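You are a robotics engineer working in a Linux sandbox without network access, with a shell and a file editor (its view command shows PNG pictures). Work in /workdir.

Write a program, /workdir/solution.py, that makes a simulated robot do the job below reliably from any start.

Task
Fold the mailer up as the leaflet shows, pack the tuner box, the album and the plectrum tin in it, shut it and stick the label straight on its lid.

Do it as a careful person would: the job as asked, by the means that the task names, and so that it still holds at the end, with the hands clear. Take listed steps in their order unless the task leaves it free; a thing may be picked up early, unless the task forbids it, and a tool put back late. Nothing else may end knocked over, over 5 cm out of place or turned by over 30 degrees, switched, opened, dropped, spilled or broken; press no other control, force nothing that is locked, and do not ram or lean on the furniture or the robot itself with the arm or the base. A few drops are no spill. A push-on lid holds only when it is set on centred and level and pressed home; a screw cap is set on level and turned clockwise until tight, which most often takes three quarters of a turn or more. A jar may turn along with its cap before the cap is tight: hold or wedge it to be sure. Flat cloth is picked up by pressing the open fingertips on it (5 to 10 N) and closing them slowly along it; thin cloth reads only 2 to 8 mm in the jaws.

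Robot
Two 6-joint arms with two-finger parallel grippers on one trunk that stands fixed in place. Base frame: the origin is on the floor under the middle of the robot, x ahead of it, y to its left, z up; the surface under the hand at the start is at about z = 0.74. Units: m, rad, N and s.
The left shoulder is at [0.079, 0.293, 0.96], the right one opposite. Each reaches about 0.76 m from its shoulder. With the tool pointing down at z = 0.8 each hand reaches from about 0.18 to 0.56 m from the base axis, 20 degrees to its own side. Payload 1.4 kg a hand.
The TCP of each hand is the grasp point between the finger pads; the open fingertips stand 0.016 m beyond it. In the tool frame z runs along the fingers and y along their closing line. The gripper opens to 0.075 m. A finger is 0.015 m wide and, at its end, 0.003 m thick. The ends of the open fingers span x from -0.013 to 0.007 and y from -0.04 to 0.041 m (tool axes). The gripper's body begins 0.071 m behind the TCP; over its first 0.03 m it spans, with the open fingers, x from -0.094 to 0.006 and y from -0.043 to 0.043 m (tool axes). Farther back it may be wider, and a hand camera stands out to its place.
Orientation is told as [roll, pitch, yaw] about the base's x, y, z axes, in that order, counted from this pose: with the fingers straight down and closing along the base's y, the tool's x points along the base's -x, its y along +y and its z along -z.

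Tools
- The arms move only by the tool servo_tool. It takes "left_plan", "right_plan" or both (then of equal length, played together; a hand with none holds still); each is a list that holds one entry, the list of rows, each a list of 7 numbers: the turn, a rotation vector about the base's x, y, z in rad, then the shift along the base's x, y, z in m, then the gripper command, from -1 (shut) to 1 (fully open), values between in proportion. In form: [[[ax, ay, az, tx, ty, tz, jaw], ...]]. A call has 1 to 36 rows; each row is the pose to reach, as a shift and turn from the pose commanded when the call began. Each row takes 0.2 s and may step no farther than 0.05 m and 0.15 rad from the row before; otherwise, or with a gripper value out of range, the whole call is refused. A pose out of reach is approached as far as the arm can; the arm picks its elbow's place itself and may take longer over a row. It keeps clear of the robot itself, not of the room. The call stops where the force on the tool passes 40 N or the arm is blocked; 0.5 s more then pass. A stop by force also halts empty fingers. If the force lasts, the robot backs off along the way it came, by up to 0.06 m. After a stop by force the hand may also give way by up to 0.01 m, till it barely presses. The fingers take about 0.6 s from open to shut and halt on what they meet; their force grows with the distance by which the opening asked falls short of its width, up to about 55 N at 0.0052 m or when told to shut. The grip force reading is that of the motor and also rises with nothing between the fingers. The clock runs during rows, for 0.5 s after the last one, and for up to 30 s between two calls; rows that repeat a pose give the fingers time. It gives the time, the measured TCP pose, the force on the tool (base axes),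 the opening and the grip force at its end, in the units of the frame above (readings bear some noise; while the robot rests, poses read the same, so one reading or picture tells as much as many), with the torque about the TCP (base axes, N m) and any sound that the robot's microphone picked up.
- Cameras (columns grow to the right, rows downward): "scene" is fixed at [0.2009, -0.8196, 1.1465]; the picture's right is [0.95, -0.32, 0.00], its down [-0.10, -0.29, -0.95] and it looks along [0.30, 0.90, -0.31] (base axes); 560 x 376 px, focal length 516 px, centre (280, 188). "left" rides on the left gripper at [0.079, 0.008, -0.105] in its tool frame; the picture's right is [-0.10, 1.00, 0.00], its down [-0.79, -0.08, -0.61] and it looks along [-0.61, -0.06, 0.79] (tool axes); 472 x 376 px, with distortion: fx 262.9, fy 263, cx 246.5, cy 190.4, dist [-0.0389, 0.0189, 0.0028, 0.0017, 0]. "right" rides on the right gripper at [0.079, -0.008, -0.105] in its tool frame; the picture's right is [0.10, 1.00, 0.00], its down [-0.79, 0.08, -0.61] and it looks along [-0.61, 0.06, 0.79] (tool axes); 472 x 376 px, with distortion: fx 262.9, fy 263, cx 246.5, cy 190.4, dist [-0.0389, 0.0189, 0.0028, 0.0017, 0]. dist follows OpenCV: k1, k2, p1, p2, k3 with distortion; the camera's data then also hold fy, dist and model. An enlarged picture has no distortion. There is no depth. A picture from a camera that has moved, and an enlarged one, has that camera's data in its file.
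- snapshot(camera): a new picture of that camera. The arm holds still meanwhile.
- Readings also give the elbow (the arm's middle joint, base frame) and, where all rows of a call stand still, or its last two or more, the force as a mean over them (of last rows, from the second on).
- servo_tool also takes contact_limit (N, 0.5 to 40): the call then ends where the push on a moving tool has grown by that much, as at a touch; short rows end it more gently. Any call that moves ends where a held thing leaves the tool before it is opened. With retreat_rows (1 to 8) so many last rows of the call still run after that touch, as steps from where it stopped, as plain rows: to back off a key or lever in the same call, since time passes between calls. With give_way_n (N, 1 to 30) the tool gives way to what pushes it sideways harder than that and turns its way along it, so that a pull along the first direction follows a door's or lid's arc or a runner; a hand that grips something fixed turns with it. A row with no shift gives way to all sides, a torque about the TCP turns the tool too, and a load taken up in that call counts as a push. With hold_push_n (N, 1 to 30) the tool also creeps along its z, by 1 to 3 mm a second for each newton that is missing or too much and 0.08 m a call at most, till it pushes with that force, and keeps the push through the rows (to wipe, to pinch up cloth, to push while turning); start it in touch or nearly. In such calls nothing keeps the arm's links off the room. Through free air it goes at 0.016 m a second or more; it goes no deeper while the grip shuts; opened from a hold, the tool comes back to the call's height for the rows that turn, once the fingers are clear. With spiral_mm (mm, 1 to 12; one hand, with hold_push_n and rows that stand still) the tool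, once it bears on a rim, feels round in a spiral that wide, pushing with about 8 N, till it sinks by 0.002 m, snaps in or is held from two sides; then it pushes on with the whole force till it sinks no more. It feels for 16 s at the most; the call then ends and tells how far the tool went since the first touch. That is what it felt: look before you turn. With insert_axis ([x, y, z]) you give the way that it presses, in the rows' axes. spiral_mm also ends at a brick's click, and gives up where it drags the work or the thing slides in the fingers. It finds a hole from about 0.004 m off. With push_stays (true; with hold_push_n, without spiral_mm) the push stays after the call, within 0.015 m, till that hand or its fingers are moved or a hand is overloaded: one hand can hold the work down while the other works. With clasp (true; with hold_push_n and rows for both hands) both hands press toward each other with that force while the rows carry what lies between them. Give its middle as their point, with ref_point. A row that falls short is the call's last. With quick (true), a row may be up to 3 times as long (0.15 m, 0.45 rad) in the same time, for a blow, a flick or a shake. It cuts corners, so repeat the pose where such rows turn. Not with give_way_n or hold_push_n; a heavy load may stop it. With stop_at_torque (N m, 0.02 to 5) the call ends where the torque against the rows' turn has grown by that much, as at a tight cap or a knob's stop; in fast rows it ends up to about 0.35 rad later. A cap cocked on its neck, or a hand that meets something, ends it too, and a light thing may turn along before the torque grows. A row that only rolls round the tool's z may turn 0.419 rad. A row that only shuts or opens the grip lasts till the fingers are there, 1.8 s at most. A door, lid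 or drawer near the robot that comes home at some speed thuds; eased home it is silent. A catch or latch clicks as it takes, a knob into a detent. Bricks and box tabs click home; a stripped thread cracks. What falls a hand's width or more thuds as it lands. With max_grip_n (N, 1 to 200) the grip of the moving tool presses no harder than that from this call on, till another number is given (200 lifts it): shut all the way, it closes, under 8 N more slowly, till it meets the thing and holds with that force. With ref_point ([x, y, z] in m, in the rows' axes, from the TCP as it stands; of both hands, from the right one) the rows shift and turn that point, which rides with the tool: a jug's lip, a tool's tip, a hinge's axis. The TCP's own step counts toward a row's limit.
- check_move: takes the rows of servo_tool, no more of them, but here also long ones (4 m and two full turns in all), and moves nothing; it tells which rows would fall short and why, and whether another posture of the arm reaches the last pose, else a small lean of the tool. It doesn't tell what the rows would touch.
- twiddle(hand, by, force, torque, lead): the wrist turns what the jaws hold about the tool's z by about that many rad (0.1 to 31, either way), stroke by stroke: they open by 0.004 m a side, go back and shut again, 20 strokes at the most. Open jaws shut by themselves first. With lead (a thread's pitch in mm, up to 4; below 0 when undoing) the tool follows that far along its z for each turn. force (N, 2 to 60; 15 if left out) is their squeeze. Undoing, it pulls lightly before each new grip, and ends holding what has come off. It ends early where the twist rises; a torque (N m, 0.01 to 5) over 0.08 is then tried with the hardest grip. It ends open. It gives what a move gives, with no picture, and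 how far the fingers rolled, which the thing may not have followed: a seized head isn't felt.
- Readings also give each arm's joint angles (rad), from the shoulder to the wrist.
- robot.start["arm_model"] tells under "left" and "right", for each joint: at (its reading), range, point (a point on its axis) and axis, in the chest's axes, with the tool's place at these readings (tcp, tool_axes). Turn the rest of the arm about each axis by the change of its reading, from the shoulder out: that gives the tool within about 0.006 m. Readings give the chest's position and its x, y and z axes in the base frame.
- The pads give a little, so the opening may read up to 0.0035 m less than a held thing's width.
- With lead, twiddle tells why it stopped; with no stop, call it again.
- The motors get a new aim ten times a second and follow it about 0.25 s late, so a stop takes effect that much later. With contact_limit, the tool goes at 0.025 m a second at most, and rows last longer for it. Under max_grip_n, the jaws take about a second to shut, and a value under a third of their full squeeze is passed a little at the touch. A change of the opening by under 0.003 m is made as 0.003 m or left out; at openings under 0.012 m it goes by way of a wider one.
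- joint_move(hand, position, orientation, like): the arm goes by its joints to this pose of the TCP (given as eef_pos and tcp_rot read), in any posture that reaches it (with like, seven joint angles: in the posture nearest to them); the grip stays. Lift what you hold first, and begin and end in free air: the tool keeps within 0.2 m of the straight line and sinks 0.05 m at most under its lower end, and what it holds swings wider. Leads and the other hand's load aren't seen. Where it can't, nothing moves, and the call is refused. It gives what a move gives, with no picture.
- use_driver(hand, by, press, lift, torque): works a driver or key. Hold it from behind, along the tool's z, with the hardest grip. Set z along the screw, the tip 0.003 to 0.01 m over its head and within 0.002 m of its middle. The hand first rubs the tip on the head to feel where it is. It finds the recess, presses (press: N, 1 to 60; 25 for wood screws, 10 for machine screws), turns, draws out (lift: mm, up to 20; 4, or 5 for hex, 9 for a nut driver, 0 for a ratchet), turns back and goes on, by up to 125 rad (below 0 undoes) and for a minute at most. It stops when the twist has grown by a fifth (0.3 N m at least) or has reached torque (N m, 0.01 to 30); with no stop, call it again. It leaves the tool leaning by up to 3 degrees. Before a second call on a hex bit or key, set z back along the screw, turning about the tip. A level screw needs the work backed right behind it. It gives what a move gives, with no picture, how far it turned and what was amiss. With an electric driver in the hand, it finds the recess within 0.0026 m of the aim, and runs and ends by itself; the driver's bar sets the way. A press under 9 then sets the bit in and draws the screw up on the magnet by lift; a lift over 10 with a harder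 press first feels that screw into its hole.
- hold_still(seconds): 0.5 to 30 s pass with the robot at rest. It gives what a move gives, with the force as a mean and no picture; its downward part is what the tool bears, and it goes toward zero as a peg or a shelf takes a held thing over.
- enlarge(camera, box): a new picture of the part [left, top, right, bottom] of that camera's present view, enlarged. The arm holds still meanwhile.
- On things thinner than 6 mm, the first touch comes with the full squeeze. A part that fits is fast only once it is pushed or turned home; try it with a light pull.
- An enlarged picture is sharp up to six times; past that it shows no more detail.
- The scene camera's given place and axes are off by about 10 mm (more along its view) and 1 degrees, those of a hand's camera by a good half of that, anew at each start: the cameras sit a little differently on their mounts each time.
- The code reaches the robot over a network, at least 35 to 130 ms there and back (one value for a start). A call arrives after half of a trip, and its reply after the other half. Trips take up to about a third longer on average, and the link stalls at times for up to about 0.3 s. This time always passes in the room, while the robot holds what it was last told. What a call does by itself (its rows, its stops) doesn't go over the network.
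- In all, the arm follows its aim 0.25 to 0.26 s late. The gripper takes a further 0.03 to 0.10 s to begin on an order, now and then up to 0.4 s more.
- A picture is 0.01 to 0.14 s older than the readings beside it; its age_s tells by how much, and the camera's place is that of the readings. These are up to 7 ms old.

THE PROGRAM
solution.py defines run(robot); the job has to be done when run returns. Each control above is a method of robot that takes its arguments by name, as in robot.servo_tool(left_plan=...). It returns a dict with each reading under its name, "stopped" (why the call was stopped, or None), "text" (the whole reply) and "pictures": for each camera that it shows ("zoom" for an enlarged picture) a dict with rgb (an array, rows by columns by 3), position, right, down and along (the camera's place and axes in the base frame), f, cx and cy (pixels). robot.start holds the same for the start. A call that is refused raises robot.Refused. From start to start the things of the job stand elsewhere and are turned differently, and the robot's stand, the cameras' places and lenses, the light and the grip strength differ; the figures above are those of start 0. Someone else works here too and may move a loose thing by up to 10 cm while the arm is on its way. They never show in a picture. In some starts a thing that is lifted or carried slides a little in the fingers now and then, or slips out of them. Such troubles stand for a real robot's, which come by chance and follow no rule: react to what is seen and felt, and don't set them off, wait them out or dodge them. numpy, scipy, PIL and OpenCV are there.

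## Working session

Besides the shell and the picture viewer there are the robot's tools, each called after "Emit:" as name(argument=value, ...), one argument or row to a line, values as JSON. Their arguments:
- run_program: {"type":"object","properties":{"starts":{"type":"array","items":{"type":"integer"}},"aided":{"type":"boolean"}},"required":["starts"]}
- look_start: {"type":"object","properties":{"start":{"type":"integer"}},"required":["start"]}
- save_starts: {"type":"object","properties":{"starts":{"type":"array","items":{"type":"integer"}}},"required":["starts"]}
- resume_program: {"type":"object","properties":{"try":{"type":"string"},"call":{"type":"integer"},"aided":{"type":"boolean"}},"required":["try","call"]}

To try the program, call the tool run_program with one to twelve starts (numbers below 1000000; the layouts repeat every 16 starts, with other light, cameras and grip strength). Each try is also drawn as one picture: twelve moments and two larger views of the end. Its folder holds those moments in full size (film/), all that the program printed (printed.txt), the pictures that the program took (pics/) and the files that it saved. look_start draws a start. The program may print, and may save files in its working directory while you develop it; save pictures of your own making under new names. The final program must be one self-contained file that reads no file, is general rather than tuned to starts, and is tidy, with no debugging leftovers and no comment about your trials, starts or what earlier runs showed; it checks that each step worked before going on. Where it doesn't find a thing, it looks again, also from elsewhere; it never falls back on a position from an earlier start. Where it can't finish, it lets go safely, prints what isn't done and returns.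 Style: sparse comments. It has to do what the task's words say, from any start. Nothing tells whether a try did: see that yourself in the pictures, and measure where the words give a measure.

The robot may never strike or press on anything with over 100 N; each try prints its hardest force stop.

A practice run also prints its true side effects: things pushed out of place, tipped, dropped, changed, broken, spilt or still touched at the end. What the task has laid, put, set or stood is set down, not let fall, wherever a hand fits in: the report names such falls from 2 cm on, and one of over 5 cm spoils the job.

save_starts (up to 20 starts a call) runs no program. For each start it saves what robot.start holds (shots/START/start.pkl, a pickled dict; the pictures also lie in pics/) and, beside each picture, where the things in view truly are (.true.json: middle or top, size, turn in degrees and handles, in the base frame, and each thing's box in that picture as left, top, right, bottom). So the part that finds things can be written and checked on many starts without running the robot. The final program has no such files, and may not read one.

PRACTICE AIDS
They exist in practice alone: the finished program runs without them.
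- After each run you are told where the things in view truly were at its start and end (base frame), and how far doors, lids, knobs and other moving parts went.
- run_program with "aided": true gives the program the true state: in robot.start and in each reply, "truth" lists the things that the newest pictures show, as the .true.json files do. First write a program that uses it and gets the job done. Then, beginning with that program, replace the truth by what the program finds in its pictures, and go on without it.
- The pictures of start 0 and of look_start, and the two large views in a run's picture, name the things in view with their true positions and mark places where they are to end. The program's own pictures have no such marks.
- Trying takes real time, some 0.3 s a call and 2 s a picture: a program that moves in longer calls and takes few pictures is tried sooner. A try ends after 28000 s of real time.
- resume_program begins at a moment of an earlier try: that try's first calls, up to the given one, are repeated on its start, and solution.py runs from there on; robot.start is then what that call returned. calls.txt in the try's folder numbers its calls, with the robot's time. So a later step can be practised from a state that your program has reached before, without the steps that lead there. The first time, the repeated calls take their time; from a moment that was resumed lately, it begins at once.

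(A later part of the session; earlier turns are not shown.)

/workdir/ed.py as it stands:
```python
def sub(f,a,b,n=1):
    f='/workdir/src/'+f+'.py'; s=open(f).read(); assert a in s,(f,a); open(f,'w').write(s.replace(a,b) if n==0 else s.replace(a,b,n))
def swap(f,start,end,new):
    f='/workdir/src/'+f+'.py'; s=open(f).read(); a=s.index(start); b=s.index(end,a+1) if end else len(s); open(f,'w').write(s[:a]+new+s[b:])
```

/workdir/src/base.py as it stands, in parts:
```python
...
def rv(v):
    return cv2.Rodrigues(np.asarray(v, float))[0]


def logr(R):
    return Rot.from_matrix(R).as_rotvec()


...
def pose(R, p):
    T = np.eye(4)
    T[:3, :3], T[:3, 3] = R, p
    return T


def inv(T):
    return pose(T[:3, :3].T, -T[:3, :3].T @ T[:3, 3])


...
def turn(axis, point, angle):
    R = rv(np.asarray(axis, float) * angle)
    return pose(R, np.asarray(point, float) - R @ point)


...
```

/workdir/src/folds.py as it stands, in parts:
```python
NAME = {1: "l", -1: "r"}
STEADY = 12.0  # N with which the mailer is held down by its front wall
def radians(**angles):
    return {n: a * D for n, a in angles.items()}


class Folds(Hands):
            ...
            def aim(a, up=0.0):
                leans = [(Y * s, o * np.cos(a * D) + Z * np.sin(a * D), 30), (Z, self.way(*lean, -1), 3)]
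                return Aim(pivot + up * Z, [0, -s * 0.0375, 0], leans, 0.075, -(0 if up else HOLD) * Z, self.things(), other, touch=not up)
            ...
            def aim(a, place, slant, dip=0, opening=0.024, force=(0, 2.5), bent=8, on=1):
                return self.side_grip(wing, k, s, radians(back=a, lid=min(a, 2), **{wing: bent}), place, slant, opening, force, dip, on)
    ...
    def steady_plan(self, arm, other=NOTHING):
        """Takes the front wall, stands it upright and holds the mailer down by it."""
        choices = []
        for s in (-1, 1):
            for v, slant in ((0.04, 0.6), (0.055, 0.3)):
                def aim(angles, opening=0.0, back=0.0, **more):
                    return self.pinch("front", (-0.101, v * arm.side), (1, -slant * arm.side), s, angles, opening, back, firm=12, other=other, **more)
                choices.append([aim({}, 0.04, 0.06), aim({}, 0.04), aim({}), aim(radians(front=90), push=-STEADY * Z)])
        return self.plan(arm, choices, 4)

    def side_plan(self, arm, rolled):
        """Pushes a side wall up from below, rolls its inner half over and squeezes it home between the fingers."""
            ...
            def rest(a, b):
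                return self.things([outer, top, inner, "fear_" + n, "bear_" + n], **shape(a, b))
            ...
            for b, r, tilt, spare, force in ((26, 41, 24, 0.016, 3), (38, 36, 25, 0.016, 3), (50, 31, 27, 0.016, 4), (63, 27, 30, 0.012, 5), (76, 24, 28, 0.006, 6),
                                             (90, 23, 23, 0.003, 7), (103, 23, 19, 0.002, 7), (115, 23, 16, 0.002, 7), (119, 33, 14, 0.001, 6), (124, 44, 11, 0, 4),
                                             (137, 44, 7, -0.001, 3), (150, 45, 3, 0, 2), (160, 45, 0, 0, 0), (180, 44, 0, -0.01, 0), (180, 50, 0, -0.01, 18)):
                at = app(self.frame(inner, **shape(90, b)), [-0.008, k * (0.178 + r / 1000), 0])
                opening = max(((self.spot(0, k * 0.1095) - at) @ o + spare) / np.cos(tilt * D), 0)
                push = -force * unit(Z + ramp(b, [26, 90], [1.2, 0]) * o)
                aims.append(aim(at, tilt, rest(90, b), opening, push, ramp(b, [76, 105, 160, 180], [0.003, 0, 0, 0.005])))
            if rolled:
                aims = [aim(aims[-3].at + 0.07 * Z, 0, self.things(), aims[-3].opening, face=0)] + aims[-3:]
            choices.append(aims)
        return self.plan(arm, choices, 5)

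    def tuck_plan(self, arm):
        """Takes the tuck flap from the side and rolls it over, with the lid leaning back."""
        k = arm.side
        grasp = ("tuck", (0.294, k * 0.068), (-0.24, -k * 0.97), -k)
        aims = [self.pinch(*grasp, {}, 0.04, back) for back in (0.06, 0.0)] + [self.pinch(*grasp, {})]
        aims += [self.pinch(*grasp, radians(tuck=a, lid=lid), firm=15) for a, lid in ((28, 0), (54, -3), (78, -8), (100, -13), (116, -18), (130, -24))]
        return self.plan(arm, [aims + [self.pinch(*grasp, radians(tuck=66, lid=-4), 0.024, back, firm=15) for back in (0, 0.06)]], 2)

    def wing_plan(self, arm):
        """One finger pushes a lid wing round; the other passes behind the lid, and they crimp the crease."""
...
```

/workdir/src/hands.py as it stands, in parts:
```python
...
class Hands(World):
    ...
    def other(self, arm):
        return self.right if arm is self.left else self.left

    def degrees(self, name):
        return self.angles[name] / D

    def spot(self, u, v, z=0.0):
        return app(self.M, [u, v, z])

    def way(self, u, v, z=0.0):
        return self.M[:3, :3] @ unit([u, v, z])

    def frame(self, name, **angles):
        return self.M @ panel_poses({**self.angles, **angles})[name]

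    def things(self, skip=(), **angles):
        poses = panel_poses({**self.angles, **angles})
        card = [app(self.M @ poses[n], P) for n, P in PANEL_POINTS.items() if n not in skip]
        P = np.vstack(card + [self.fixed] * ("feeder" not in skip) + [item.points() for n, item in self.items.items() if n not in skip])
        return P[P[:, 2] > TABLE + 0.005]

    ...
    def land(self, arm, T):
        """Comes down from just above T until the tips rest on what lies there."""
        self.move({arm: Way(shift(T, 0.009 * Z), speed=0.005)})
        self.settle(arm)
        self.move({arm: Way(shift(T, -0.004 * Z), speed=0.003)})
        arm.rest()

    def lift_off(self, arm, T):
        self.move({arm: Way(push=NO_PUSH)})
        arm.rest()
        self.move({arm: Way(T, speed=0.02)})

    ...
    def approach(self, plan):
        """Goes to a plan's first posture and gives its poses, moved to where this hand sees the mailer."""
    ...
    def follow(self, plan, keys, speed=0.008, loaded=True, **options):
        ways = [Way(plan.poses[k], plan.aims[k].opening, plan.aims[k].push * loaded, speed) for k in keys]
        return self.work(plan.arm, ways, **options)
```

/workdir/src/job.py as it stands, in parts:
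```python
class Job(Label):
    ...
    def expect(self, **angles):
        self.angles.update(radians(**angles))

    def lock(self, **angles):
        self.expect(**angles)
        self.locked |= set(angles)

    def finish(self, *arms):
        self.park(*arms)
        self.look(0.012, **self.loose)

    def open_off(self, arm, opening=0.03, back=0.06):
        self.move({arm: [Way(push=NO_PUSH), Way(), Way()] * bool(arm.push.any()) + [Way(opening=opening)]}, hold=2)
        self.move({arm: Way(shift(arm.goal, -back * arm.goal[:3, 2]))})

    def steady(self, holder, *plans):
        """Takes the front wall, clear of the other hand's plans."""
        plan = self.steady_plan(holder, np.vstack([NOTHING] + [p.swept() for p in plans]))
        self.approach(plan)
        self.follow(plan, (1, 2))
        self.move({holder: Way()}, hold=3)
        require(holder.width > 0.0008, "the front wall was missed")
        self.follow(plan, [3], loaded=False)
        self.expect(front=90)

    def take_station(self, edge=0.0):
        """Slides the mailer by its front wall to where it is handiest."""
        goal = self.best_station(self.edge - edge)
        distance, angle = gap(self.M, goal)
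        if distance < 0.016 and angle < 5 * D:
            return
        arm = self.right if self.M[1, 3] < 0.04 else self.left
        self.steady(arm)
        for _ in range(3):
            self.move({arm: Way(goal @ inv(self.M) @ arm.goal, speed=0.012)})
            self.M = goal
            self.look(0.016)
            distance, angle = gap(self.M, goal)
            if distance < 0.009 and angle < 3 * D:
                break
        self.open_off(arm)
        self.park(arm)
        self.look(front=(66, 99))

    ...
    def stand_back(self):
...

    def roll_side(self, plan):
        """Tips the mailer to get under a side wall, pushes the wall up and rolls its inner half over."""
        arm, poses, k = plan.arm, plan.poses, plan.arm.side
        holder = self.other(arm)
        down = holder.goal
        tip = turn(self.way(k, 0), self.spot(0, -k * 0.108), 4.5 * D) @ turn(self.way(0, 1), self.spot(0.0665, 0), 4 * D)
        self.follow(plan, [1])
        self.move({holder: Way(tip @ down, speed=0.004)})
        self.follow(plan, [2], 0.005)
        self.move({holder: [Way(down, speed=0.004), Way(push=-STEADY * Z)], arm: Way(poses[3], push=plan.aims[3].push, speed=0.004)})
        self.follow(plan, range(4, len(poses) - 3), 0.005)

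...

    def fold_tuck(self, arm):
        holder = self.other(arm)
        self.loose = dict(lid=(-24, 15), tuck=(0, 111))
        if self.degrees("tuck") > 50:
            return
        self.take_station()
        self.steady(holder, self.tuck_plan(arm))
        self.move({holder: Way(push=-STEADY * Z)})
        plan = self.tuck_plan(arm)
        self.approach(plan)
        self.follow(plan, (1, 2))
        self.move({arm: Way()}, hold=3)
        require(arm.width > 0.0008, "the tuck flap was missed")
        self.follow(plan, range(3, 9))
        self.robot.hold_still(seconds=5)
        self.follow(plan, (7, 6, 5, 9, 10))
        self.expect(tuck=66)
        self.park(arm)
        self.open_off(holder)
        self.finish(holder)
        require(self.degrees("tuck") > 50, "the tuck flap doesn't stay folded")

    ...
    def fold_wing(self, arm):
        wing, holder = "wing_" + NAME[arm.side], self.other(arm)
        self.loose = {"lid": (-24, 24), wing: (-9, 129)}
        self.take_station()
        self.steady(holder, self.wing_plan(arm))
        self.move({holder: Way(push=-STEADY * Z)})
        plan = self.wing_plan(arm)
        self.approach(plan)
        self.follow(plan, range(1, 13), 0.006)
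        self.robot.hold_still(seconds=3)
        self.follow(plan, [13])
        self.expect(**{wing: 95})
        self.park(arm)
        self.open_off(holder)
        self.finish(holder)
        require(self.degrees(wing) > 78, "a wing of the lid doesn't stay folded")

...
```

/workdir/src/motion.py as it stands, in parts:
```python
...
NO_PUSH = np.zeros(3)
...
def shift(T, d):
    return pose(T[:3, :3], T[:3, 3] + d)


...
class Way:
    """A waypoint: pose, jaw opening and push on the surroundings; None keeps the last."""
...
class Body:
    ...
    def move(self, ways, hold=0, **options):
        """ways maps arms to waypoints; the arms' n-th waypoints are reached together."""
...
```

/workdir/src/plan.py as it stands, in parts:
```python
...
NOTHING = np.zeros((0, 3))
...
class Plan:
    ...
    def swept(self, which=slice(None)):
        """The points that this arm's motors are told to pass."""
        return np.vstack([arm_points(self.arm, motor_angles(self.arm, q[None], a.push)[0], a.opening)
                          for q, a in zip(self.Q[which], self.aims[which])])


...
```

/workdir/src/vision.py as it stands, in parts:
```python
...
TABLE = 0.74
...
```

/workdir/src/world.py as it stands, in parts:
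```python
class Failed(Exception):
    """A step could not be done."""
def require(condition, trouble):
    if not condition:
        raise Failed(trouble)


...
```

```bash
cd /workdir && cat ed.py && python3 - <<'E'
from ed import *
swap('src/job.py','    def steady(self, holder, *plans):','    def take_station','''    def steady(self, holder, *plans):
        """Takes the front wall and stands it upright; holds the mailer down by it if the other hand has plans."""
        plan = self.steady_plan(holder, np.vstack([NOTHING] + [p.swept() for p in plans]))
        self.approach(plan)
        self.follow(plan, (1, 2))
        self.move({holder: Way()}, hold=3)
        require(holder.width > 0.0008, "the front wall was missed")
        upright = self.frame("front", front=90 * D) @ inv(self.frame("front"))
        self.move({holder: Way(upright @ holder.goal, push=-STEADY * Z * bool(plans), speed=0.008)})
        self.expect(front=90)
        if plans:
            holder.rest()
            self.move({holder: Way()})

''')
swap('src/job.py','    def roll_side(self, plan):','    def fold_tuck','''    def raise_side(self, plan):
        """Tips the mailer to get a finger under a side wall, and pushes the wall up."""
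        arm, k = plan.arm, plan.arm.side
        holder = self.other(arm)
        down, was = holder.goal, holder.at
        tip = turn(self.way(k, 0), self.spot(0, -k * 0.108), 4.5 * D) @ turn(self.way(0, 1), self.spot(0.0665, 0), 4 * D)
        self.follow(plan, [1])
        self.move({holder: [Way(push=NO_PUSH), Way(tip @ down, speed=0.004)]})
        self.follow(plan, [2], 0.005)
        self.move({holder: [Way(down, speed=0.004), Way(push=-STEADY * Z)], arm: Way(plan.poses[3], push=plan.aims[3].push, speed=0.004)})
        slid = pose(rv(Z * logr(holder.at[:3, :3] @ was[:3, :3].T)), holder.at[:3, 3] * [1, 1, 0]) @ pose(np.eye(3), -was[:3, 3] * [1, 1, 0])
        plan.poses, self.M = [slid @ T for T in plan.poses], slid @ self.M
        self.follow(plan, range(3, 9), 0.005)

    def press_top(self, arm, wall):
        """Presses the shut fingertips on the top of the side wall that they held at that pose."""
        top = shift(wall, self.way(0, -arm.side) * 0.0025)
        top[2, 3] = TABLE + 0.066
        self.move({arm: [Way(shift(top, 0.012 * Z), speed=0.015), Way(opening=0.0)]}, hold=2)
        self.land(arm, top)
        self.move({arm: [Way(push=-30 * Z), Way(), Way()]}, again=0)
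        self.lift_off(arm, shift(top, 0.012 * Z))
        self.move({arm: Way(opening=0.035)}, hold=2)

    def crimp_side(self, plan, clicks):
        """Squeezes the inner wall flat and strokes it down until its tabs click into the floor."""
        arm = plan.arm
        for stroke in range(3):
            self.follow(plan, [-3], 0.005)
            self.follow(plan, [-2], 0.005, max_grip_n=200)
            self.move({arm: Way()}, hold=4)
            require(arm.width > 0.005, "a side wall was missed")
            wall = arm.at
            self.move({arm: Way()}, hold=2, max_grip_n=14 + 3 * stroke)
            self.move({arm: [Way(push=-(10 + 3 * stroke) * Z), Way(plan.poses[-1], speed=0.002)]})
            self.move({arm: Way(push=NO_PUSH)})
            arm.rest()
            self.move({arm: Way(opening=0.016)}, hold=1, max_grip_n=200)
            if self.clicks == clicks:
                self.press_top(arm, pose(arm.goal[:3, :3], wall[:3, 3]))
            if self.clicks > clicks:
                return
        raise Failed("a side wall didn't click home")

    def fold_side(self, arm):
        holder, n = self.other(arm), NAME[arm.side]
        outer, top, inner = "outer_" + n, "top_" + n, "inner_" + n
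        self.loose = {outer: (0, 93), top: (0, 102), inner: (0, 111)}
        self.take_station()
        if "back" not in self.locked:
            self.stand_back()
        rolled = self.degrees(top) + self.degrees(inner) > 150
        plan = self.side_plan(arm, rolled)
        self.steady(holder, plan)
        self.approach(plan)
        clicks = self.clicks
        if not rolled:
            self.raise_side(plan)
            self.follow(plan, range(9, len(plan.Q) - 3), 0.005)
        self.expect(**{outer: 90, top: 77, inner: 101})
        self.crimp_side(plan, clicks)
        self.lock(front=90, back=89.5, **{outer: 89.6, top: 80, inner: 99.5, "fear_" + n: 89.6, "bear_" + n: 89.6})
        self.open_off(arm)
        self.open_off(holder)
        self.finish(holder, arm)

''')
sub('src/job.py','''        self.steady(holder, self.tuck_plan(arm))
        self.move({holder: Way(push=-STEADY * Z)})
''','''        self.steady(holder, self.tuck_plan(arm))
''')
sub('src/job.py','''        self.steady(holder, self.wing_plan(arm))
        self.move({holder: Way(push=-STEADY * Z)})
''','''        self.steady(holder, self.wing_plan(arm))
''')
sub('src/folds.py','''aim(radians(front=90), push=-STEADY * Z)])
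        return self.plan(arm, choices, 4)''','''aim(radians(front=90), push=-STEADY * Z)])
        return self.plan(arm, choices, 20)''')
sub('src/folds.py','''                aims = [aim(aims[-3].at + 0.07 * Z, 0, self.things(), aims[-3].opening, face=0)] + aims[-3:]''',
'''                aims = [aim(self.spot(-0.008, k * 0.08, z), 0, rest(90, 180), 0.045, face=0) for z in (0.09, 0.024)] + aims[-2:]''')
E
cat /tmp/cmp.py; cat dry.py
```

```text
def sub(f,a,b,n=1):
    f='/workdir/src/'+f+'.py'; s=open(f).read(); assert a in s,(f,a); open(f,'w').write(s.replace(a,b) if n==0 else s.replace(a,b,n))
def swap(f,start,end,new):
    f='/workdir/src/'+f+'.py'; s=open(f).read(); a=s.index(start); b=s.index(end,a+1) if end else len(s); open(f,'w').write(s[:a]+new+s[b:])
import sys
exec(open('/workdir/dry.py').read().split("if __name__")[0])
MOTOR=float(sys.argv[1]); run=sys.argv[2]; ks=list(map(int,sys.argv[3].split(',')))
def log(*a): pass
def lp(b,arm,choices,smooth):
    p=_plan(b,arm,choices,smooth); who=sys._getframe(1).f_code.co_name
    R,t,j,_=arm.chain.batch(p.Q); w=t+R@WRIST; m=w+1.8*(j[:,4]-w)
    c=[rod_distance(a.things,w[k:k+1],m[k:k+1]).min()-0.041 if len(a.things) else 1 for k,a in enumerate(p.aims)]
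    print(' ',who,arm.name[0],'ch',p.choice,'cost',np.round(p.costs).astype(int) if max(p.costs)>5 else 0,'motor %d'%(min(c)*1000),'q',(p.Q[len(p.Q)//2]/D).round().astype(int)); return p
Hands.plan=lp
Table.find_near=lambda b,n,v:b.items[n]
World.picture=lambda b,*a:None
_ft=Table.fetch
def ft(b,n):
    b.fake_width=ITEMS[n][1]; return _ft(b,n)
Table.fetch=ft
for k in ks:
    b=restore(pickle.load(open('/workdir/runs/%s/s%02d.state'%(run,k),'rb'))); b.robot=Fake(); what,step,*args=b.steps()[k]; print(k,what)
    try: step(*args)
    except Failed as e: print('  failed',e)
    except AttributeError as e: print('  stop')
"""dry.py exp.py state : runs the program with a perfect, blind robot"""
exec(open('/workdir/lib.py').read())
class Fake:
    n=0; time=0; truth=[]; start={}
    class Refused(Exception): pass
    def hold_still(s,**k): return {}
    def check_move(s,**k): return {'text':''}
TRACK=[]
def _fsend(b,rows,**o):
    for h,p in rows.items():
        a=b.arms[h]; a.cmd=a.reported=p[-1][0]; a.q=a.q_goal; a.at=a.goal; a.width=max(p[-1][1],getattr(b,'fake_width',0.0025)); a.force=-a.push
    b.robot.time+=0.2*len(p)+0.7; b.clicks+=1
    TRACK.append((b.left.q,b.left.width,b.right.q,b.right.width,b.M,dict(b.angles)))
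    return True
Body.send=_fsend
class FakeFit:
    share=0.8; support=dict.fromkeys(NAMES,0.8); doubt=dict.fromkeys(NAMES,0.01)
World.look=lambda b,*a,**k:FakeFit
Hands.sight=lambda b,arm:b.M
def zoom(*a,**k): pass
def tshow(*a,**k): pass
def mshow(*a,**k): pass
def save(*a,**k): pass
_log=log
def log(*a):
    if a and str(a[0])=='   travel' and a[3]>0.008: return
    _log(*a)
if __name__=='__main__':
    exec(open(sys.argv[1]).read())
    def begin(robot):
        b=restore(pickle.load(open(sys.argv[2],'rb'))); b.robot=robot; return b
    t=time.time(); r=Fake(); run(r); print('dry ok: cpu %.0f s, robot %.0f s'%(time.time()-t,r.time))Traceback (most recent call last):
  File "<stdin>", line 2, in <module>
  File "/workdir/ed.py", line 4, in swap
    f='/workdir/src/'+f+'.py'; s=open(f).read(); a=s.index(start); b=s.index(end,a+1) if end else len(s); open(f,'w').write(s[:a]+new+s[b:])
                                 ~~~~^^^
FileNotFoundError: [Errno 2] No such file or directory: '/workdir/src/src/job.py.py'
```

```bash
cd /workdir && python3 - <<'E'
from ed import *
swap('job','    def steady(self, holder, *plans):','    def take_station','''    def steady(self, holder, *plans):
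        """Takes the front wall and stands it upright; holds the mailer down by it if the other hand has plans."""
        plan = self.steady_plan(holder, np.vstack([NOTHING] + [p.swept() for p in plans]))
        self.approach(plan)
        self.follow(plan, (1, 2))
        self.move({holder: Way()}, hold=3)
        require(holder.width > 0.0008, "the front wall was missed")
        upright = self.frame("front", front=90 * D) @ inv(self.frame("front"))
        self.move({holder: Way(upright @ holder.goal, push=-STEADY * Z * bool(plans), speed=0.008)})
        self.expect(front=90)
        if plans:
            holder.rest()
            self.move({holder: Way()})

''')
swap('job','    def roll_side(self, plan):','    def fold_tuck','''    def roll_side(self, plan):
        """Tips the mailer to get under a side wall, pushes the wall up and rolls its inner half over."""
        arm, k = plan.arm, plan.arm.side
        holder = self.other(arm)
        down, was = holder.goal, holder.at
        tip = turn(self.way(k, 0), self.spot(0, -k * 0.108), 4.5 * D) @ turn(self.way(0, 1), self.spot(0.0665, 0), 4 * D)
        self.follow(plan, [1])
        self.move({holder: [Way(push=NO_PUSH), Way(tip @ down, speed=0.004)]})
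        self.follow(plan, [2], 0.005)
        self.move({holder: [Way(down, speed=0.004), Way(push=-STEADY * Z)], arm: Way(plan.poses[3], push=plan.aims[3].push, speed=0.004)})
        slid = shift(turn(Z, was[:3, 3], logr(holder.at[:3, :3] @ was[:3, :3].T)[2]), (holder.at - was)[:3, 3] * [1, 1, 0])
        plan.poses, self.M = [slid @ T for T in plan.poses], slid @ self.M
        self.follow(plan, range(3, len(plan.Q) - 3), 0.005)

    def press_top(self, arm, wall):
        """Presses the shut fingertips on the top of the side wall that they held at that place."""
        top = pose(arm.goal[:3, :3], [*(wall - 0.0025 * self.way(0, arm.side))[:2], TABLE + 0.066])
        self.move({arm: [Way(shift(top, 0.012 * Z), speed=0.015), Way(opening=0.0)]}, hold=2)
        self.land(arm, top)
        self.move({arm: Way(push=-30 * Z)}, hold=2, again=0)
        self.lift_off(arm, shift(top, 0.012 * Z))
        self.move({arm: Way(opening=0.035)}, hold=2)

    def crimp_side(self, plan, clicks):
        """Squeezes the inner wall flat and strokes it down until its tabs click into the floor."""
        arm = plan.arm
        for stroke in range(3):
            self.follow(plan, [-3], 0.005)
            self.follow(plan, [-2], 0.005, max_grip_n=200)
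            self.move({arm: Way()}, hold=4)
            require(arm.width > 0.005, "a side wall was missed")
            wall = arm.at[:3, 3]
            self.move({arm: Way()}, hold=2, max_grip_n=14 + 3 * stroke)
            self.move({arm: [Way(push=-(10 + 3 * stroke) * Z), Way(plan.poses[-1], speed=0.002)]})
            self.move({arm: Way(push=NO_PUSH)})
            arm.rest()
            self.move({arm: Way(opening=0.016)}, hold=1, max_grip_n=200)
            if self.clicks == clicks:
                self.press_top(arm, wall)
            if self.clicks > clicks:
                return
        raise Failed("a side wall didn't click home")

    def fold_side(self, arm):
        holder, n = self.other(arm), NAME[arm.side]
        outer, top, inner = "outer_" + n, "top_" + n, "inner_" + n
        self.loose = {outer: (0, 93), top: (0, 102), inner: (0, 111)}
        self.take_station()
        if "back" not in self.locked:
            self.stand_back()
        rolled = self.degrees(top) + self.degrees(inner) > 150
        plan = self.side_plan(arm, rolled)
        self.steady(holder, plan)
        self.approach(plan)
        clicks = self.clicks
        if not rolled:
            self.roll_side(plan)
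        self.expect(**{outer: 90, top: 77, inner: 101})
        self.crimp_side(plan, clicks)
        self.lock(front=90, back=89.5, **{outer: 89.6, top: 80, inner: 99.5, "fear_" + n: 89.6, "bear_" + n: 89.6})
        self.open_off(arm)
        self.open_off(holder)
        self.finish(holder, arm)

''')
sub('job','''        self.steady(holder, self.tuck_plan(arm))
        self.move({holder: Way(push=-STEADY * Z)})
''','''        self.steady(holder, self.tuck_plan(arm))
''')
sub('job','''        self.steady(holder, self.wing_plan(arm))
        self.move({holder: Way(push=-STEADY * Z)})
''','''        self.steady(holder, self.wing_plan(arm))
''')
sub('folds','''aim(radians(front=90), push=-STEADY * Z)])
        return self.plan(arm, choices, 4)''','''aim(radians(front=90), push=-STEADY * Z)])
        return self.plan(arm, choices, 20)''')
sub('folds','''                aims = [aim(aims[-3].at + 0.07 * Z, 0, self.things(), aims[-3].opening, face=0)] + aims[-3:]''',
'''                aims = [aim(self.spot(-0.008, k * 0.08, z), 0, rest(90, 180), 0.045, face=0) for z in (0.09, 0.024)] + aims[-2:]''')
E
grep -n "def turn" -A4 src/base.py; cat lib.py | head -20; for r in 083_start17 083_start22 083_start25; do python3 /tmp/cmp.py 1.8 $r 8; done; python3 /tmp/cmp.py 1.8 083_start17 9
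```

```text
40:def turn(axis, point, angle):
41-    R = rv(np.asarray(axis, float) * angle)
42-    return pose(R, np.asarray(point, float) - R @ point)
43-
44-
import pickle,glob,os,sys,json,time
for _n in open('/workdir/srcs').read().split(): exec(open('/workdir/'+_n).read())
np.set_printoptions(suppress=True,linewidth=200,precision=2)
def log(*a): print(*a)
def draw(view,C,angles,sc=1):
    im=cv2.resize(view.rgb[:,:,::-1],None,fx=sc,fy=sc,interpolation=cv2.INTER_CUBIC)
    n,at,px,nm=visible_edges(view,frames(C,angles))
    for p in px: cv2.circle(im,tuple(np.round((p+0.5)*sc-0.5).astype(int).tolist()),1,(255,0,0),-1)
    return im
def mont(ims,cols,out='/workdir/pics/m.png'):
    H=max(i.shape[0] for i in ims);W=max(i.shape[1] for i in ims)
    M=np.zeros((H*((len(ims)+cols-1)//cols),W*cols,3),np.uint8)
    for k,i in enumerate(ims): M[k//cols*H:k//cols*H+i.shape[0],k%cols*W:k%cols*W+i.shape[1]]=i
    cv2.imwrite(out,M)
def sketch(items,M,views=('top','side','front'),S=900,W=400,H=380,label=''):
    """items: list of ('arm',arm,q,width) / ('box',M,angles) / ('pts',P)"""
    out=[]
    for vw in views:
        A={'top':np.array([[0,-1,0],[-1,0,0]]),'side':np.array([[1,0,0],[0,0,-1]]),'front':np.array([[0,-1,0],[0,0,-1]])}[vw]
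        c={'top':[0.04,0,0],'side':[0.03,0,0.16],'front':[0,0,0.16]}[vw]
8 lock the left side
  upright_plan l ch 1 cost 0 motor 89 q [-3 44 97 51 31 83]
  side_plan l ch 1 cost [ 4  4  4  4  4  4  3  2  2  2  2  2  3  2  2  1  1  1  1  0  0  0  0 38] motor 5 q [ 19  11 138   1  71  27]
  steady_plan r ch 0 cost [10 24  6  6] motor 65 q [ 43  18 142 -13  64 -40]
  failed a side wall was missed
8 lock the left side
  upright_plan l ch 1 cost 0 motor 100 q [-3 44 98 50 30 86]
  side_plan l ch 1 cost [ 4  4  4  4  4  4  3  2  2  1  2  2  3  2  3  3  3  2  1  0  0  0  1 33] motor 6 q [ 19  12 138   2  71  29]
  steady_plan r ch 0 cost [ 6 11  5  7] motor 72 q [ 44  17 141 -11  67 -44]
  failed a side wall was missed
8 lock the left side
  upright_plan l ch 1 cost 0 motor 92 q [-2 48 90 56 31 81]
  side_plan l ch 1 cost 0 motor 11 q [ 17  15 133   4  69  24]
  steady_plan r ch 0 cost 0 motor 60 q [ 43  21 132   1  68 -39]
  failed a side wall was missed
9 lock the right side
  steady_plan r ch 1 cost 0 motor 52 q [ 50  25 119  24  80 -38]
  side_plan r ch 0 cost [ 4  4  5  4  4  4  3  2  2  2  2  2  3  2  2  2  1  1  1  0  0  0  0 10] motor 10 q [ 25  11 140  -4  78  38]
  steady_plan l ch 2 cost [11 12  8  5] motor 41 q [ 32  20 137   0  53 -54]
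  failed a side wall was missed
```

```bash
cd /workdir && cat src/table.py src/label.py
```

```text
STATION = np.array([0.365, 0.008, -4 * D])  # where the mailer suits both arms best
GRIP = 25.0  # N on the things to be packed
DRAG = 10.0  # N with which each hand presses on the blank to slide it


def placed(x):
    return pose(rv(Z * x[2]), [x[0], x[1], TABLE])


class Table(Folds):
    """Finding the things on the table and moving them about."""

    def overview(self):
        """Finds the things to be packed and the label, and maps the free table."""
        self.edge = self.corners()[:, 0].min() - 0.01
        views = []
        for arm, point, way in ((self.left, (0.68, 0.06), (0.7, -0.25)), (self.left, (0.5, 0.33), (0.3, 0)), (self.left, (0.3, 0.3), (0.1, 0)),
                                (self.right, (0.68, -0.06), (0.7, 0.25)), (self.right, (0.44, -0.31), (0.25, 0))):
            self.watch(arm, [*point, TABLE], [*way, -1], 0.4)
            views.append(self.picture(arm.name))
        views.append(self.picture("scene"))
        for name in ITEMS:
            self.seek_item(name, views)
        self.seek_label(views)
        self.bare = bare_table(views) | covered([item.corners() for item in self.items.values()], 0.015) | covered(flat_outlines(self.M), 0.009)
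        self.bare &= ~covered([self.fixed], 0.012)

    def search(self, find, views, spots):
        """What find makes of these pictures, or else of new ones taken of these spots."""
        found = find(views) if views else None
        for spot in spots:
            if found is not None:
                break
            arm = self.left if spot[1] > -0.03 else self.right
            self.watch(arm, [*spot[:2], TABLE], [0.3, 0, -1], 0.33)
            found = find([self.picture(arm.name), self.picture("scene")])
        return found

    def seek_item(self, name, views=()):
        last = [self.items.pop(name).T[:2, 3]] if name in self.items else []
        spots = last + [(0.33, 0.25), (0.55, 0.2), (0.45, 0.45), (0.35, 0.0), (0.45, -0.3)]
        item = self.search(lambda v: find_item(v, name, GRID[..., 0] > self.edge), views, spots)
        require(item, "the %s was not found" % name)
        self.items[name] = item

    def seek_label(self, views=()):
        last = [] if self.label is None else [self.label[:2, 3]]
        label = self.search(find_label, views, last + [(0.5, -0.25), (0.5, -0.42), (0.5, 0.3)])
        require(label is not None, "the label was not found")
        self.label = label
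        feeder = Block(self.label @ pose(np.eye(3), [0.026, 0, -FEEDER[2]]), FEEDER)
        self.fixed = np.vstack([feeder.points(), Block(self.label, [*LABEL, 0.001]).points()])

    def best_station(self, edge):
        """The handiest place for the mailer that is clear of the feeder and the leaflet and behind that edge."""
        room = cv2.distanceTransform((self.bare | (GRID[..., 0] < 0.35)).astype(np.uint8), cv2.DIST_L2, 5) * CELL
        rim = each(frames(np.eye(4), self.angles)[RIM_PANEL[RIM_CUT]], RIM_AT[RIM_CUT])
        rim = rim[rim[:, 2] < 0.03]

        def cost(x):
            P = app(placed(x), rim)
            near = np.maximum(0.02 - room[tuple((cells(P) // 16)[:, ::-1].T)], 0)
            return np.sum(((x - STATION) / [0.015, 0.025, 7 * D]) ** 2) + np.sum((near / 0.012) ** 2) + (max(edge - P[:, 0].min(), 0) / 0.004) ** 2
        return placed(min((STATION + np.subtract(k, (7, 4, 4)) * [0.007, 0.01, 3 * D] for k in np.ndindex(16, 9, 9)), key=cost))

    def make_room(self):
        """Sets aside what lies where the blank and the hands are to go, and slides the blank into place."""
        stations = self.best_station(self.edge), self.best_station(self.edge - 0.05), placed(STATION)
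        outlines = [P for M in stations for t in (0, 0.33, 0.67, 1) for P in flat_outlines(blend(self.M, M, t))[::1 if t else 99]]
        needed = covered(outlines, 0.02) | covered([P for M in stations for P in flat_outlines(M)], 0.05)
        for name in sorted(ITEMS, key=lambda n: -self.items[n].T[1, 3]):
            if (covered([self.items[name].corners()]) & needed).any():
                self.set_aside(name, *self.fetch(name))
        self.drag_to(stations[0])

    def grip_plan(self, arm, name):
        item, choices = self.items[name], []
        things, opening = self.things([name]), min(item.size[1] + 0.026, 0.075)
        reach = item.T[:3, 3] - arm.chain.point[0]
        for s in (-1, 1):
            along, across = s * item.T[:3, 0], s * item.T[:3, 1]
            leans = [(Y, -across, 9), (Y, 0.0, 15), (Z, -Z * np.cos(0.33) - along * np.sin(0.33), 6)]
            offset = -np.sign(along @ reach) * ramp(np.linalg.norm(reach[:2]), (0.5, 0.6), (0, item.size[0] / 2 - 0.018))
            down = Aim(item.T[:3, 3] + offset * along + 0.002 * Z, leans=leans, opening=opening, things=things, other=self.occupied(self.other(arm)))
            choices.append([Aim(down.at + 0.05 * Z, leans=leans, opening=opening, things=things), down])
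        return self.plan(arm, choices, 10)

    def find_near(self, name, view):
        item = self.items[name]
        return find_item([view], name, covered([item.corners()], 0.04), item.T[2, 3] - TABLE)

    def fetch(self, name):
        """Takes an item across its width; gives the arm and the item's pose in the hand."""
        for _ in range(5):
            item = self.items[name]
            arm = self.left if item.T[1, 3] > -0.1 else self.right
            plan = self.grip_plan(arm, name)
            self.travel(arm, plan.Q[0], plan.aims[0].opening)
            self.settle(arm, tol=0.002, tries=2)
            seen = self.find_near(name, self.picture(arm.name))
            if seen is None:
                self.seek_item(name)
                continue
            self.items[name], error = seen, seen.T[:3, 3] - item.T[:3, 3]
            twist = (yaw_of(seen.T) - yaw_of(item.T) + np.pi / 2) % np.pi - np.pi / 2
            if np.linalg.norm(error) > 0.015 or abs(twist) > 0.2:
                continue
            above, down = [shift(turn(Z, item.T[:3, 3], twist) @ T, error) for T in plan.poses]
            self.move({arm: Way(above)})
            self.land(arm, down)
            self.move({arm: Way(shift(arm.goal, 0.002 * Z))})
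            self.move({arm: Way(opening=0.0)}, hold=6, max_grip_n=GRIP)
            if abs(arm.width - item.size[1]) < 0.007:
                across = unit(arm.at[:3, 1] * [-1, -1, 0])
                middle = seen.T[:3, 3] + across * (across @ (arm.at[:3, 3] - seen.T[:3, 3]))
                del self.items[name]
                self.carrier = arm
                return arm, inv(arm.at) @ pose(np.c_[np.cross(across, Z), across, Z], middle)
            self.move({arm: [Way(opening=0.075), Way(), Way(), Way(above)]}, max_grip_n=200)
            self.seek_item(name)
        raise Failed("the %s could not be picked up" % name)

    def put_plan(self, arm, held, width, T, offsets, firm, up=Z):
        """How to set a held thing down at T, by way of a row of offsets."""
        leans, things = [(held[:3, 0], T[:3, 0], firm), (held[:3, 2], up, 40)], self.things()
        aims = [Aim(T[:3, 3] + d, held[:3, 3], leans, width + 0.01, things=things, other=self.occupied(self.other(arm))) for d in (*offsets, 0)]
        return self.plan(arm, [aims], 2)

    def put(self, name, held, plan):
        """Carries an item along a plan, sets it down and sees where it lies."""
        arm, width = plan.arm, ITEMS[name][1]
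        for leg in (lambda: self.move({arm: Way(shift(arm.goal, 0.04 * Z), speed=0.015)}),
                    lambda: self.travel(arm, plan.Q[0], 0.0, 0.035),
                    lambda: self.move({arm: [Way(T, speed=0.02) for T in plan.poses[:2]]}),
                    lambda: self.move({arm: [Way(T, speed=0.008) for T in (*plan.poses[1:-1], shift(plan.poses[-1], 0.012 * Z))]})):
            last = Block(arm.at @ held, ITEMS[name])
            leg()
            if arm.width < width - 0.008:
                self.carrier, self.items[name] = None, last
                self.move({arm: Way(shift(arm.goal, 0.03 * Z), width + 0.01)}, max_grip_n=200)
                return self.seek_item(name)
        self.land(arm, plan.poses[-1])
        self.move({arm: Way(opening=width + 0.01)}, hold=2, max_grip_n=200)
        T = plan.poses[-1] @ held
        self.carrier, self.items[name] = None, Block(pose(rv(Z * yaw_of(T)), T[:3, 3]), ITEMS[name])
        self.move({arm: [Way(T, speed=0.012) for T in plan.poses[-2:0:-1]]})
        self.items[name] = self.find_near(name, self.picture(arm.name)) or self.items[name]

    def set_aside(self, name, arm, held):
        here = (arm.at @ held)[:3, 3]
        taken = covered([item.corners() for item in self.items.values()] + flat_outlines(self.M) + flat_outlines(placed(STATION)), 0.075)
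        free = cv2.erode((self.bare & (GRID[..., 0] > self.edge)).astype(np.uint8), np.ones((31, 31), np.uint8)).astype(bool) & ~taken
        reach = np.linalg.norm(GRID - arm.chain.point[0][:2], axis=-1)
        cost = np.linalg.norm(GRID - here[:2], axis=-1) + 3 * np.abs(reach - np.clip(reach, 0.26, 0.45)) + 3 * np.maximum(0.39 - arm.side * GRID[..., 1], 0) + ~free
        spot = np.r_[GRID[np.unravel_index(cost.argmin(), cost.shape)], TABLE]
        inward = yaw_of(np.c_[arm.chain.point[0] - spot])
        plan = self.put_plan(arm, held, ITEMS[name][1], placed([*spot[:2], inward]), [0.05 * Z, 0.04 * Z], 2)
        self.put(name, held, plan)

    def drag_to(self, goal):
        """Slides the flat blank with the fingertips of both hands."""
        arms = self.left, self.right
        for _ in range(5):
            distance, angle = gap(self.M, goal)
            if distance < 0.011 and angle < 3.5 * D:
                return
            plans = {}
            for a in arms:
                leans, points = [(Z, unit([0.1, -0.25 * a.side, -1]), 2)], [app(blend(self.M, goal, t), [0.01, 0.135 * a.side, THICK]) for t in (0, 0.5, 1)]
                aims = [Aim(p, leans=leans, push=-DRAG * Z, things=self.things()) for p in points]
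                plans[a] = self.plan(a, [[Aim(points[0] + 0.03 * Z, leans=leans, things=self.things())] + aims], 4)
            for a in arms:
                self.travel(a, plans[a].Q[0], 0.0)
                self.land(a, plans[a].poses[1])
            pull = {a: 0.45 * DRAG * (p.aims[3].at - p.aims[1].at) / max(np.linalg.norm(p.aims[3].at - p.aims[1].at), 0.008) for a, p in plans.items()}
            self.move({a: [Way(push=-DRAG * Z), Way(push=pull[a] - DRAG * Z), *[Way(T, speed=0.006) for T in p.poses[2:]]] for a, p in plans.items()})
            for _ in range(3):
                short = {a: (p.poses[3] - a.at)[:3, 3] * [1, 1, 0] for a, p in plans.items()}
                if max(map(np.linalg.norm, short.values())) > 0.004:
                    self.move({a: Way(shift(a.goal, 0.8 * d), speed=0.004) for a, d in short.items()})
            self.move({a: Way(push=-DRAG * Z) for a in arms})
            self.move({a: [Way(pose(a.goal[:3, :3], a.at[:3, 3]), push=NO_PUSH), Way(shift(a.at, 0.05 * Z))] for a in arms})
            self.M = goal
            self.park(*arms)
            self.look(0.024)
        raise Failed("the blank could not be slid into place")

    def packed(self, name):
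        """Whether an item lies in the mailer, clear of where the lid's flaps come down."""
        u, v, _ = app(inv(self.M), self.items[name].corners()).T
        return np.abs(v).max() < 0.09 and -0.052 < u.min() and u.max() < 0.068

    def pack(self, name, v, level):
        """Lays an item in the mailer at v, on what lies there up to that level."""
        if name not in self.items:
            self.seek_item(name)
        for _ in range(5):
            if self.packed(name):
                self.park(self.left, self.right)
                self.look()
                return
            arm, held = self.fetch(name)
            T = self.M @ pose(rv(Z * arm.side * np.pi / 2), [-0.002, v, THICK + level])
            over, low = [(z - level) * Z - ahead * self.way(1, 0) for z, ahead in ((0.085, 0.015), (0.05, 0.012))]
            # The hand leans away from the upright lid, which its wrist would meet.
            plan = self.put_plan(arm, held, ITEMS[name][1], T, [over + self.way(0, 1) * (0.2 * arm.side - v), over, low], 25, self.way(-0.12, 0, 1))
            if max(plan.costs[:-1]) > 15 or plan.costs[-1] > 90:
                self.set_aside(name, arm, held)
            else:
                self.put(name, held, plan)
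        raise Failed("the %s is not packed" % name)


ROOT = pose(np.c_[Z, -X, -Y], [0, 0, 0])  # the pinched label in the hand: x along it, z out of its face
LID = 0.0655  # height of the shut lid
FIELD = np.array([0.002, -0.02])  # where on the lid the leaflet has the label


class Label(Table):
    """Taking the label off its feeder and sticking it on the lid."""

    def peel_plan(self, arm):
        R = self.label[:3, :3] @ rv(Y * 35 * D)
        keys = (-0.04, 0.01, 0.026), (0, 0, 0.026), (0, 0, 0), (0.008, 0.02, 0), (0.02, 0.05, 0), (0.035, 0.08, 0), (0.035, 0.12, 0), (0.035, 0.16, 0)
        aims = [Aim(app(self.label, [NIP - LABEL[0] / 2 + x, 0, z]), leans=[(-Y, R[:, 2], 25), (Z, R[:, 0], 15)], opening=opening,
                    things=self.things(["feeder"]), other=self.occupied(self.other(arm))) for x, z, opening in keys]
        return self.plan(arm, [aims], 2)

    def peel(self, arm):
        """Pinches the label's free end and peels it off its backing."""
        self.seek_label()
        plan = self.peel_plan(arm)
        self.travel(arm, plan.Q[0], 0.026)
        self.settle(arm)
        seen, share = fit_label([self.picture(arm.name)], self.label)
        require(share > 0.45 and gap(seen, self.label)[0] < 0.02, "the label has moved")
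        plan.poses = [seen @ inv(self.label) @ T for T in plan.poses]
        self.follow(plan, (0, 1), 0.004)
        self.settle(arm)
        self.follow(plan, [2])
        self.move({arm: Way()}, hold=3)
        self.follow(plan, range(3, 8), 0.004)
        self.peeled = True

    def lay_plan(self, arm, root, sag, pitches):
        """Sets the label's far end down first and lets the rest down behind it."""
        far, u, choices = self.spot(FIELD[0] + LABEL[0] / 2 - 0.002, FIELD[1], LID), self.way(1, 0), []
        for p in np.array(pitches) * D:
            leans = [(root[:3, 1], self.way(0, 1), 60), (root[:3, 0], u * np.cos(p) - Z * np.sin(p), 12), (root[:3, 0], u, 1.5)]
            hang, aims = (p + 0.8 * sag, p + sag), []
            for slopes, up in ((hang, 0.025), (hang, 0), ((0.8 * p, 0.7 * p), 0), ((0.57 * p, 0.35 * p), 0), ((0.33 * p, 0), 0), ((0, 0), 0.001)):
                reach, drop = bent(LABEL[0] - NIP, [p, *slopes])
                aims.append(Aim(far - reach * u + (drop + up) * Z, root[:3, 3], leans, things=self.things(), other=self.occupied(self.other(arm))))
            choices.append(aims)
        plan = self.plan(arm, choices, 2)
        plan.pitch = pitches[plan.choice]
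        return plan

    def see_held_label(self, arm, root, sag):
        """How the label sits in the hand and hangs, as seen together with the mailer."""
        points = [self.spot(u, v, z) for u in (-0.07, 0.07) for v in (-0.11, 0.11) for z in (0, 0.17)]
        views = [v for v in (self.zoom(c, points, 0.01) for c in (self.other(arm).name, "scene")) if v]
        fit = Fit(views, self.M, self.angles, self.locked)
        fit.refine((14, 9, 5, 3, 3), {}, 0.001)
        if fit.share < 0.4:
            fit = self.look(0.016)
            views = fit.views
        self.M = fit.M
        for k, view in enumerate(views):
            view.T = inv(fit.camera(k))
        x, share = fit_rim(views, [v.im[..., 2] for v in views], lambda x: app(arm.at @ nudge(root, x), hanging(sag + x[6])),
                           (0.008, 0.005, 0.003, 0.04, 0.1, 0.08, 0.15))
        return nudge(root, x), sag + x[6], share

    def stick_label(self):
        helper, arm = self.left, self.right
        self.park(helper)
        if not self.peeled:
            self.peel(arm)
        root, sag = ROOT, 0.15
        plan = self.lay_plan(arm, root, sag, (35, 45, 55))
        self.travel(arm, arm.chain.ik(shift(plan.poses[0], 0.03 * Z), plan.Q[0])[0], 0.0, 0.05)
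        self.watch(helper, self.spot(0.02, -0.02, 0.1), self.way(-0.45, -0.55, -0.7), 0.25)
        for _ in range(3):
            root, sag, share = self.see_held_label(arm, root, sag)
            self.peeled = share > 0.3
            require(self.peeled, "the label isn't in the hand")
            plan = self.lay_plan(arm, root, sag, [plan.pitch])
            self.follow(plan, [0])
            self.settle(arm)
        for T in plan.poses[1:]:
            self.move({arm: Way(T, speed=0.003)})
            self.settle(arm, tries=1)
        hold = self.dab_plan(helper, [(FIELD[0] + 0.01, FIELD[1] + 0.005)], 0.0, 10, (-0.3, -0.5))
        self.travel(helper, hold.Q[0], 0.0)
        self.land(helper, hold.poses[1])
        self.move({helper: Way(push=-10 * Z)})
        self.move({arm: Way(opening=0.016)}, hold=2)
        self.peeled = False
        self.move({arm: [Way(shift(arm.goal, -back * self.way(1, 0) - down * Z), speed=0.003)
                         for back, down in ((0.006, 0.003), (0.012, 0.006), (0.02, 0.008), (0.03, 0.008), (0.045, 0.005), (0.06, -0.02))]})
        self.let_up(hold)
        self.park(helper, arm)

    def dab_plan(self, arm, spots, opening, force, lean):
        choices, things, other = [], self.things(["lid", "tuck"]), self.occupied(self.other(arm))
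        for s in (-1, 1):
            leans, aims = [(Z, self.way(*lean, -1), 2), (Y * s, self.way(0, 1), 20 if opening else 0)], []
            for p in spots:
                aims += [Aim(self.spot(*p, LID + 0.025), leans=leans, opening=opening, other=other),
                         Aim(self.spot(*p, LID), leans=leans, opening=opening, push=-force * Z, things=things, other=other)]
            choices.append(aims)
        return self.plan(arm, choices, 8)

    def dab(self, arm, spots, opening, force):
        """Presses on the lid with the fingertips, at one spot after another; gives how far it stood proud."""
        plan = self.dab_plan(arm, spots, opening, force, (0.1, -0.2 * arm.side))
        poses = self.approach(plan)
        for above, down in zip(poses[::2], poses[1::2]):
            self.move({arm: [Way(above), Way(shift(down, -0.003 * Z), speed=0.005), Way(push=-force * Z)]}, hold=2)
            proud = (arm.at - down)[2, 3]
            self.move({arm: [Way(push=NO_PUSH), Way(above, speed=0.01)]})
        DEV('proud', proud * 1000)
        return proud

    def smooth_label(self):
        self.look()
        for opening in (0.016, 0.054):
            self.dab(self.right, [FIELD + [u, 0] for u in (0, 0.022, 0.044, -0.022, -0.044)], opening, 8)
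        self.park(self.right)
```

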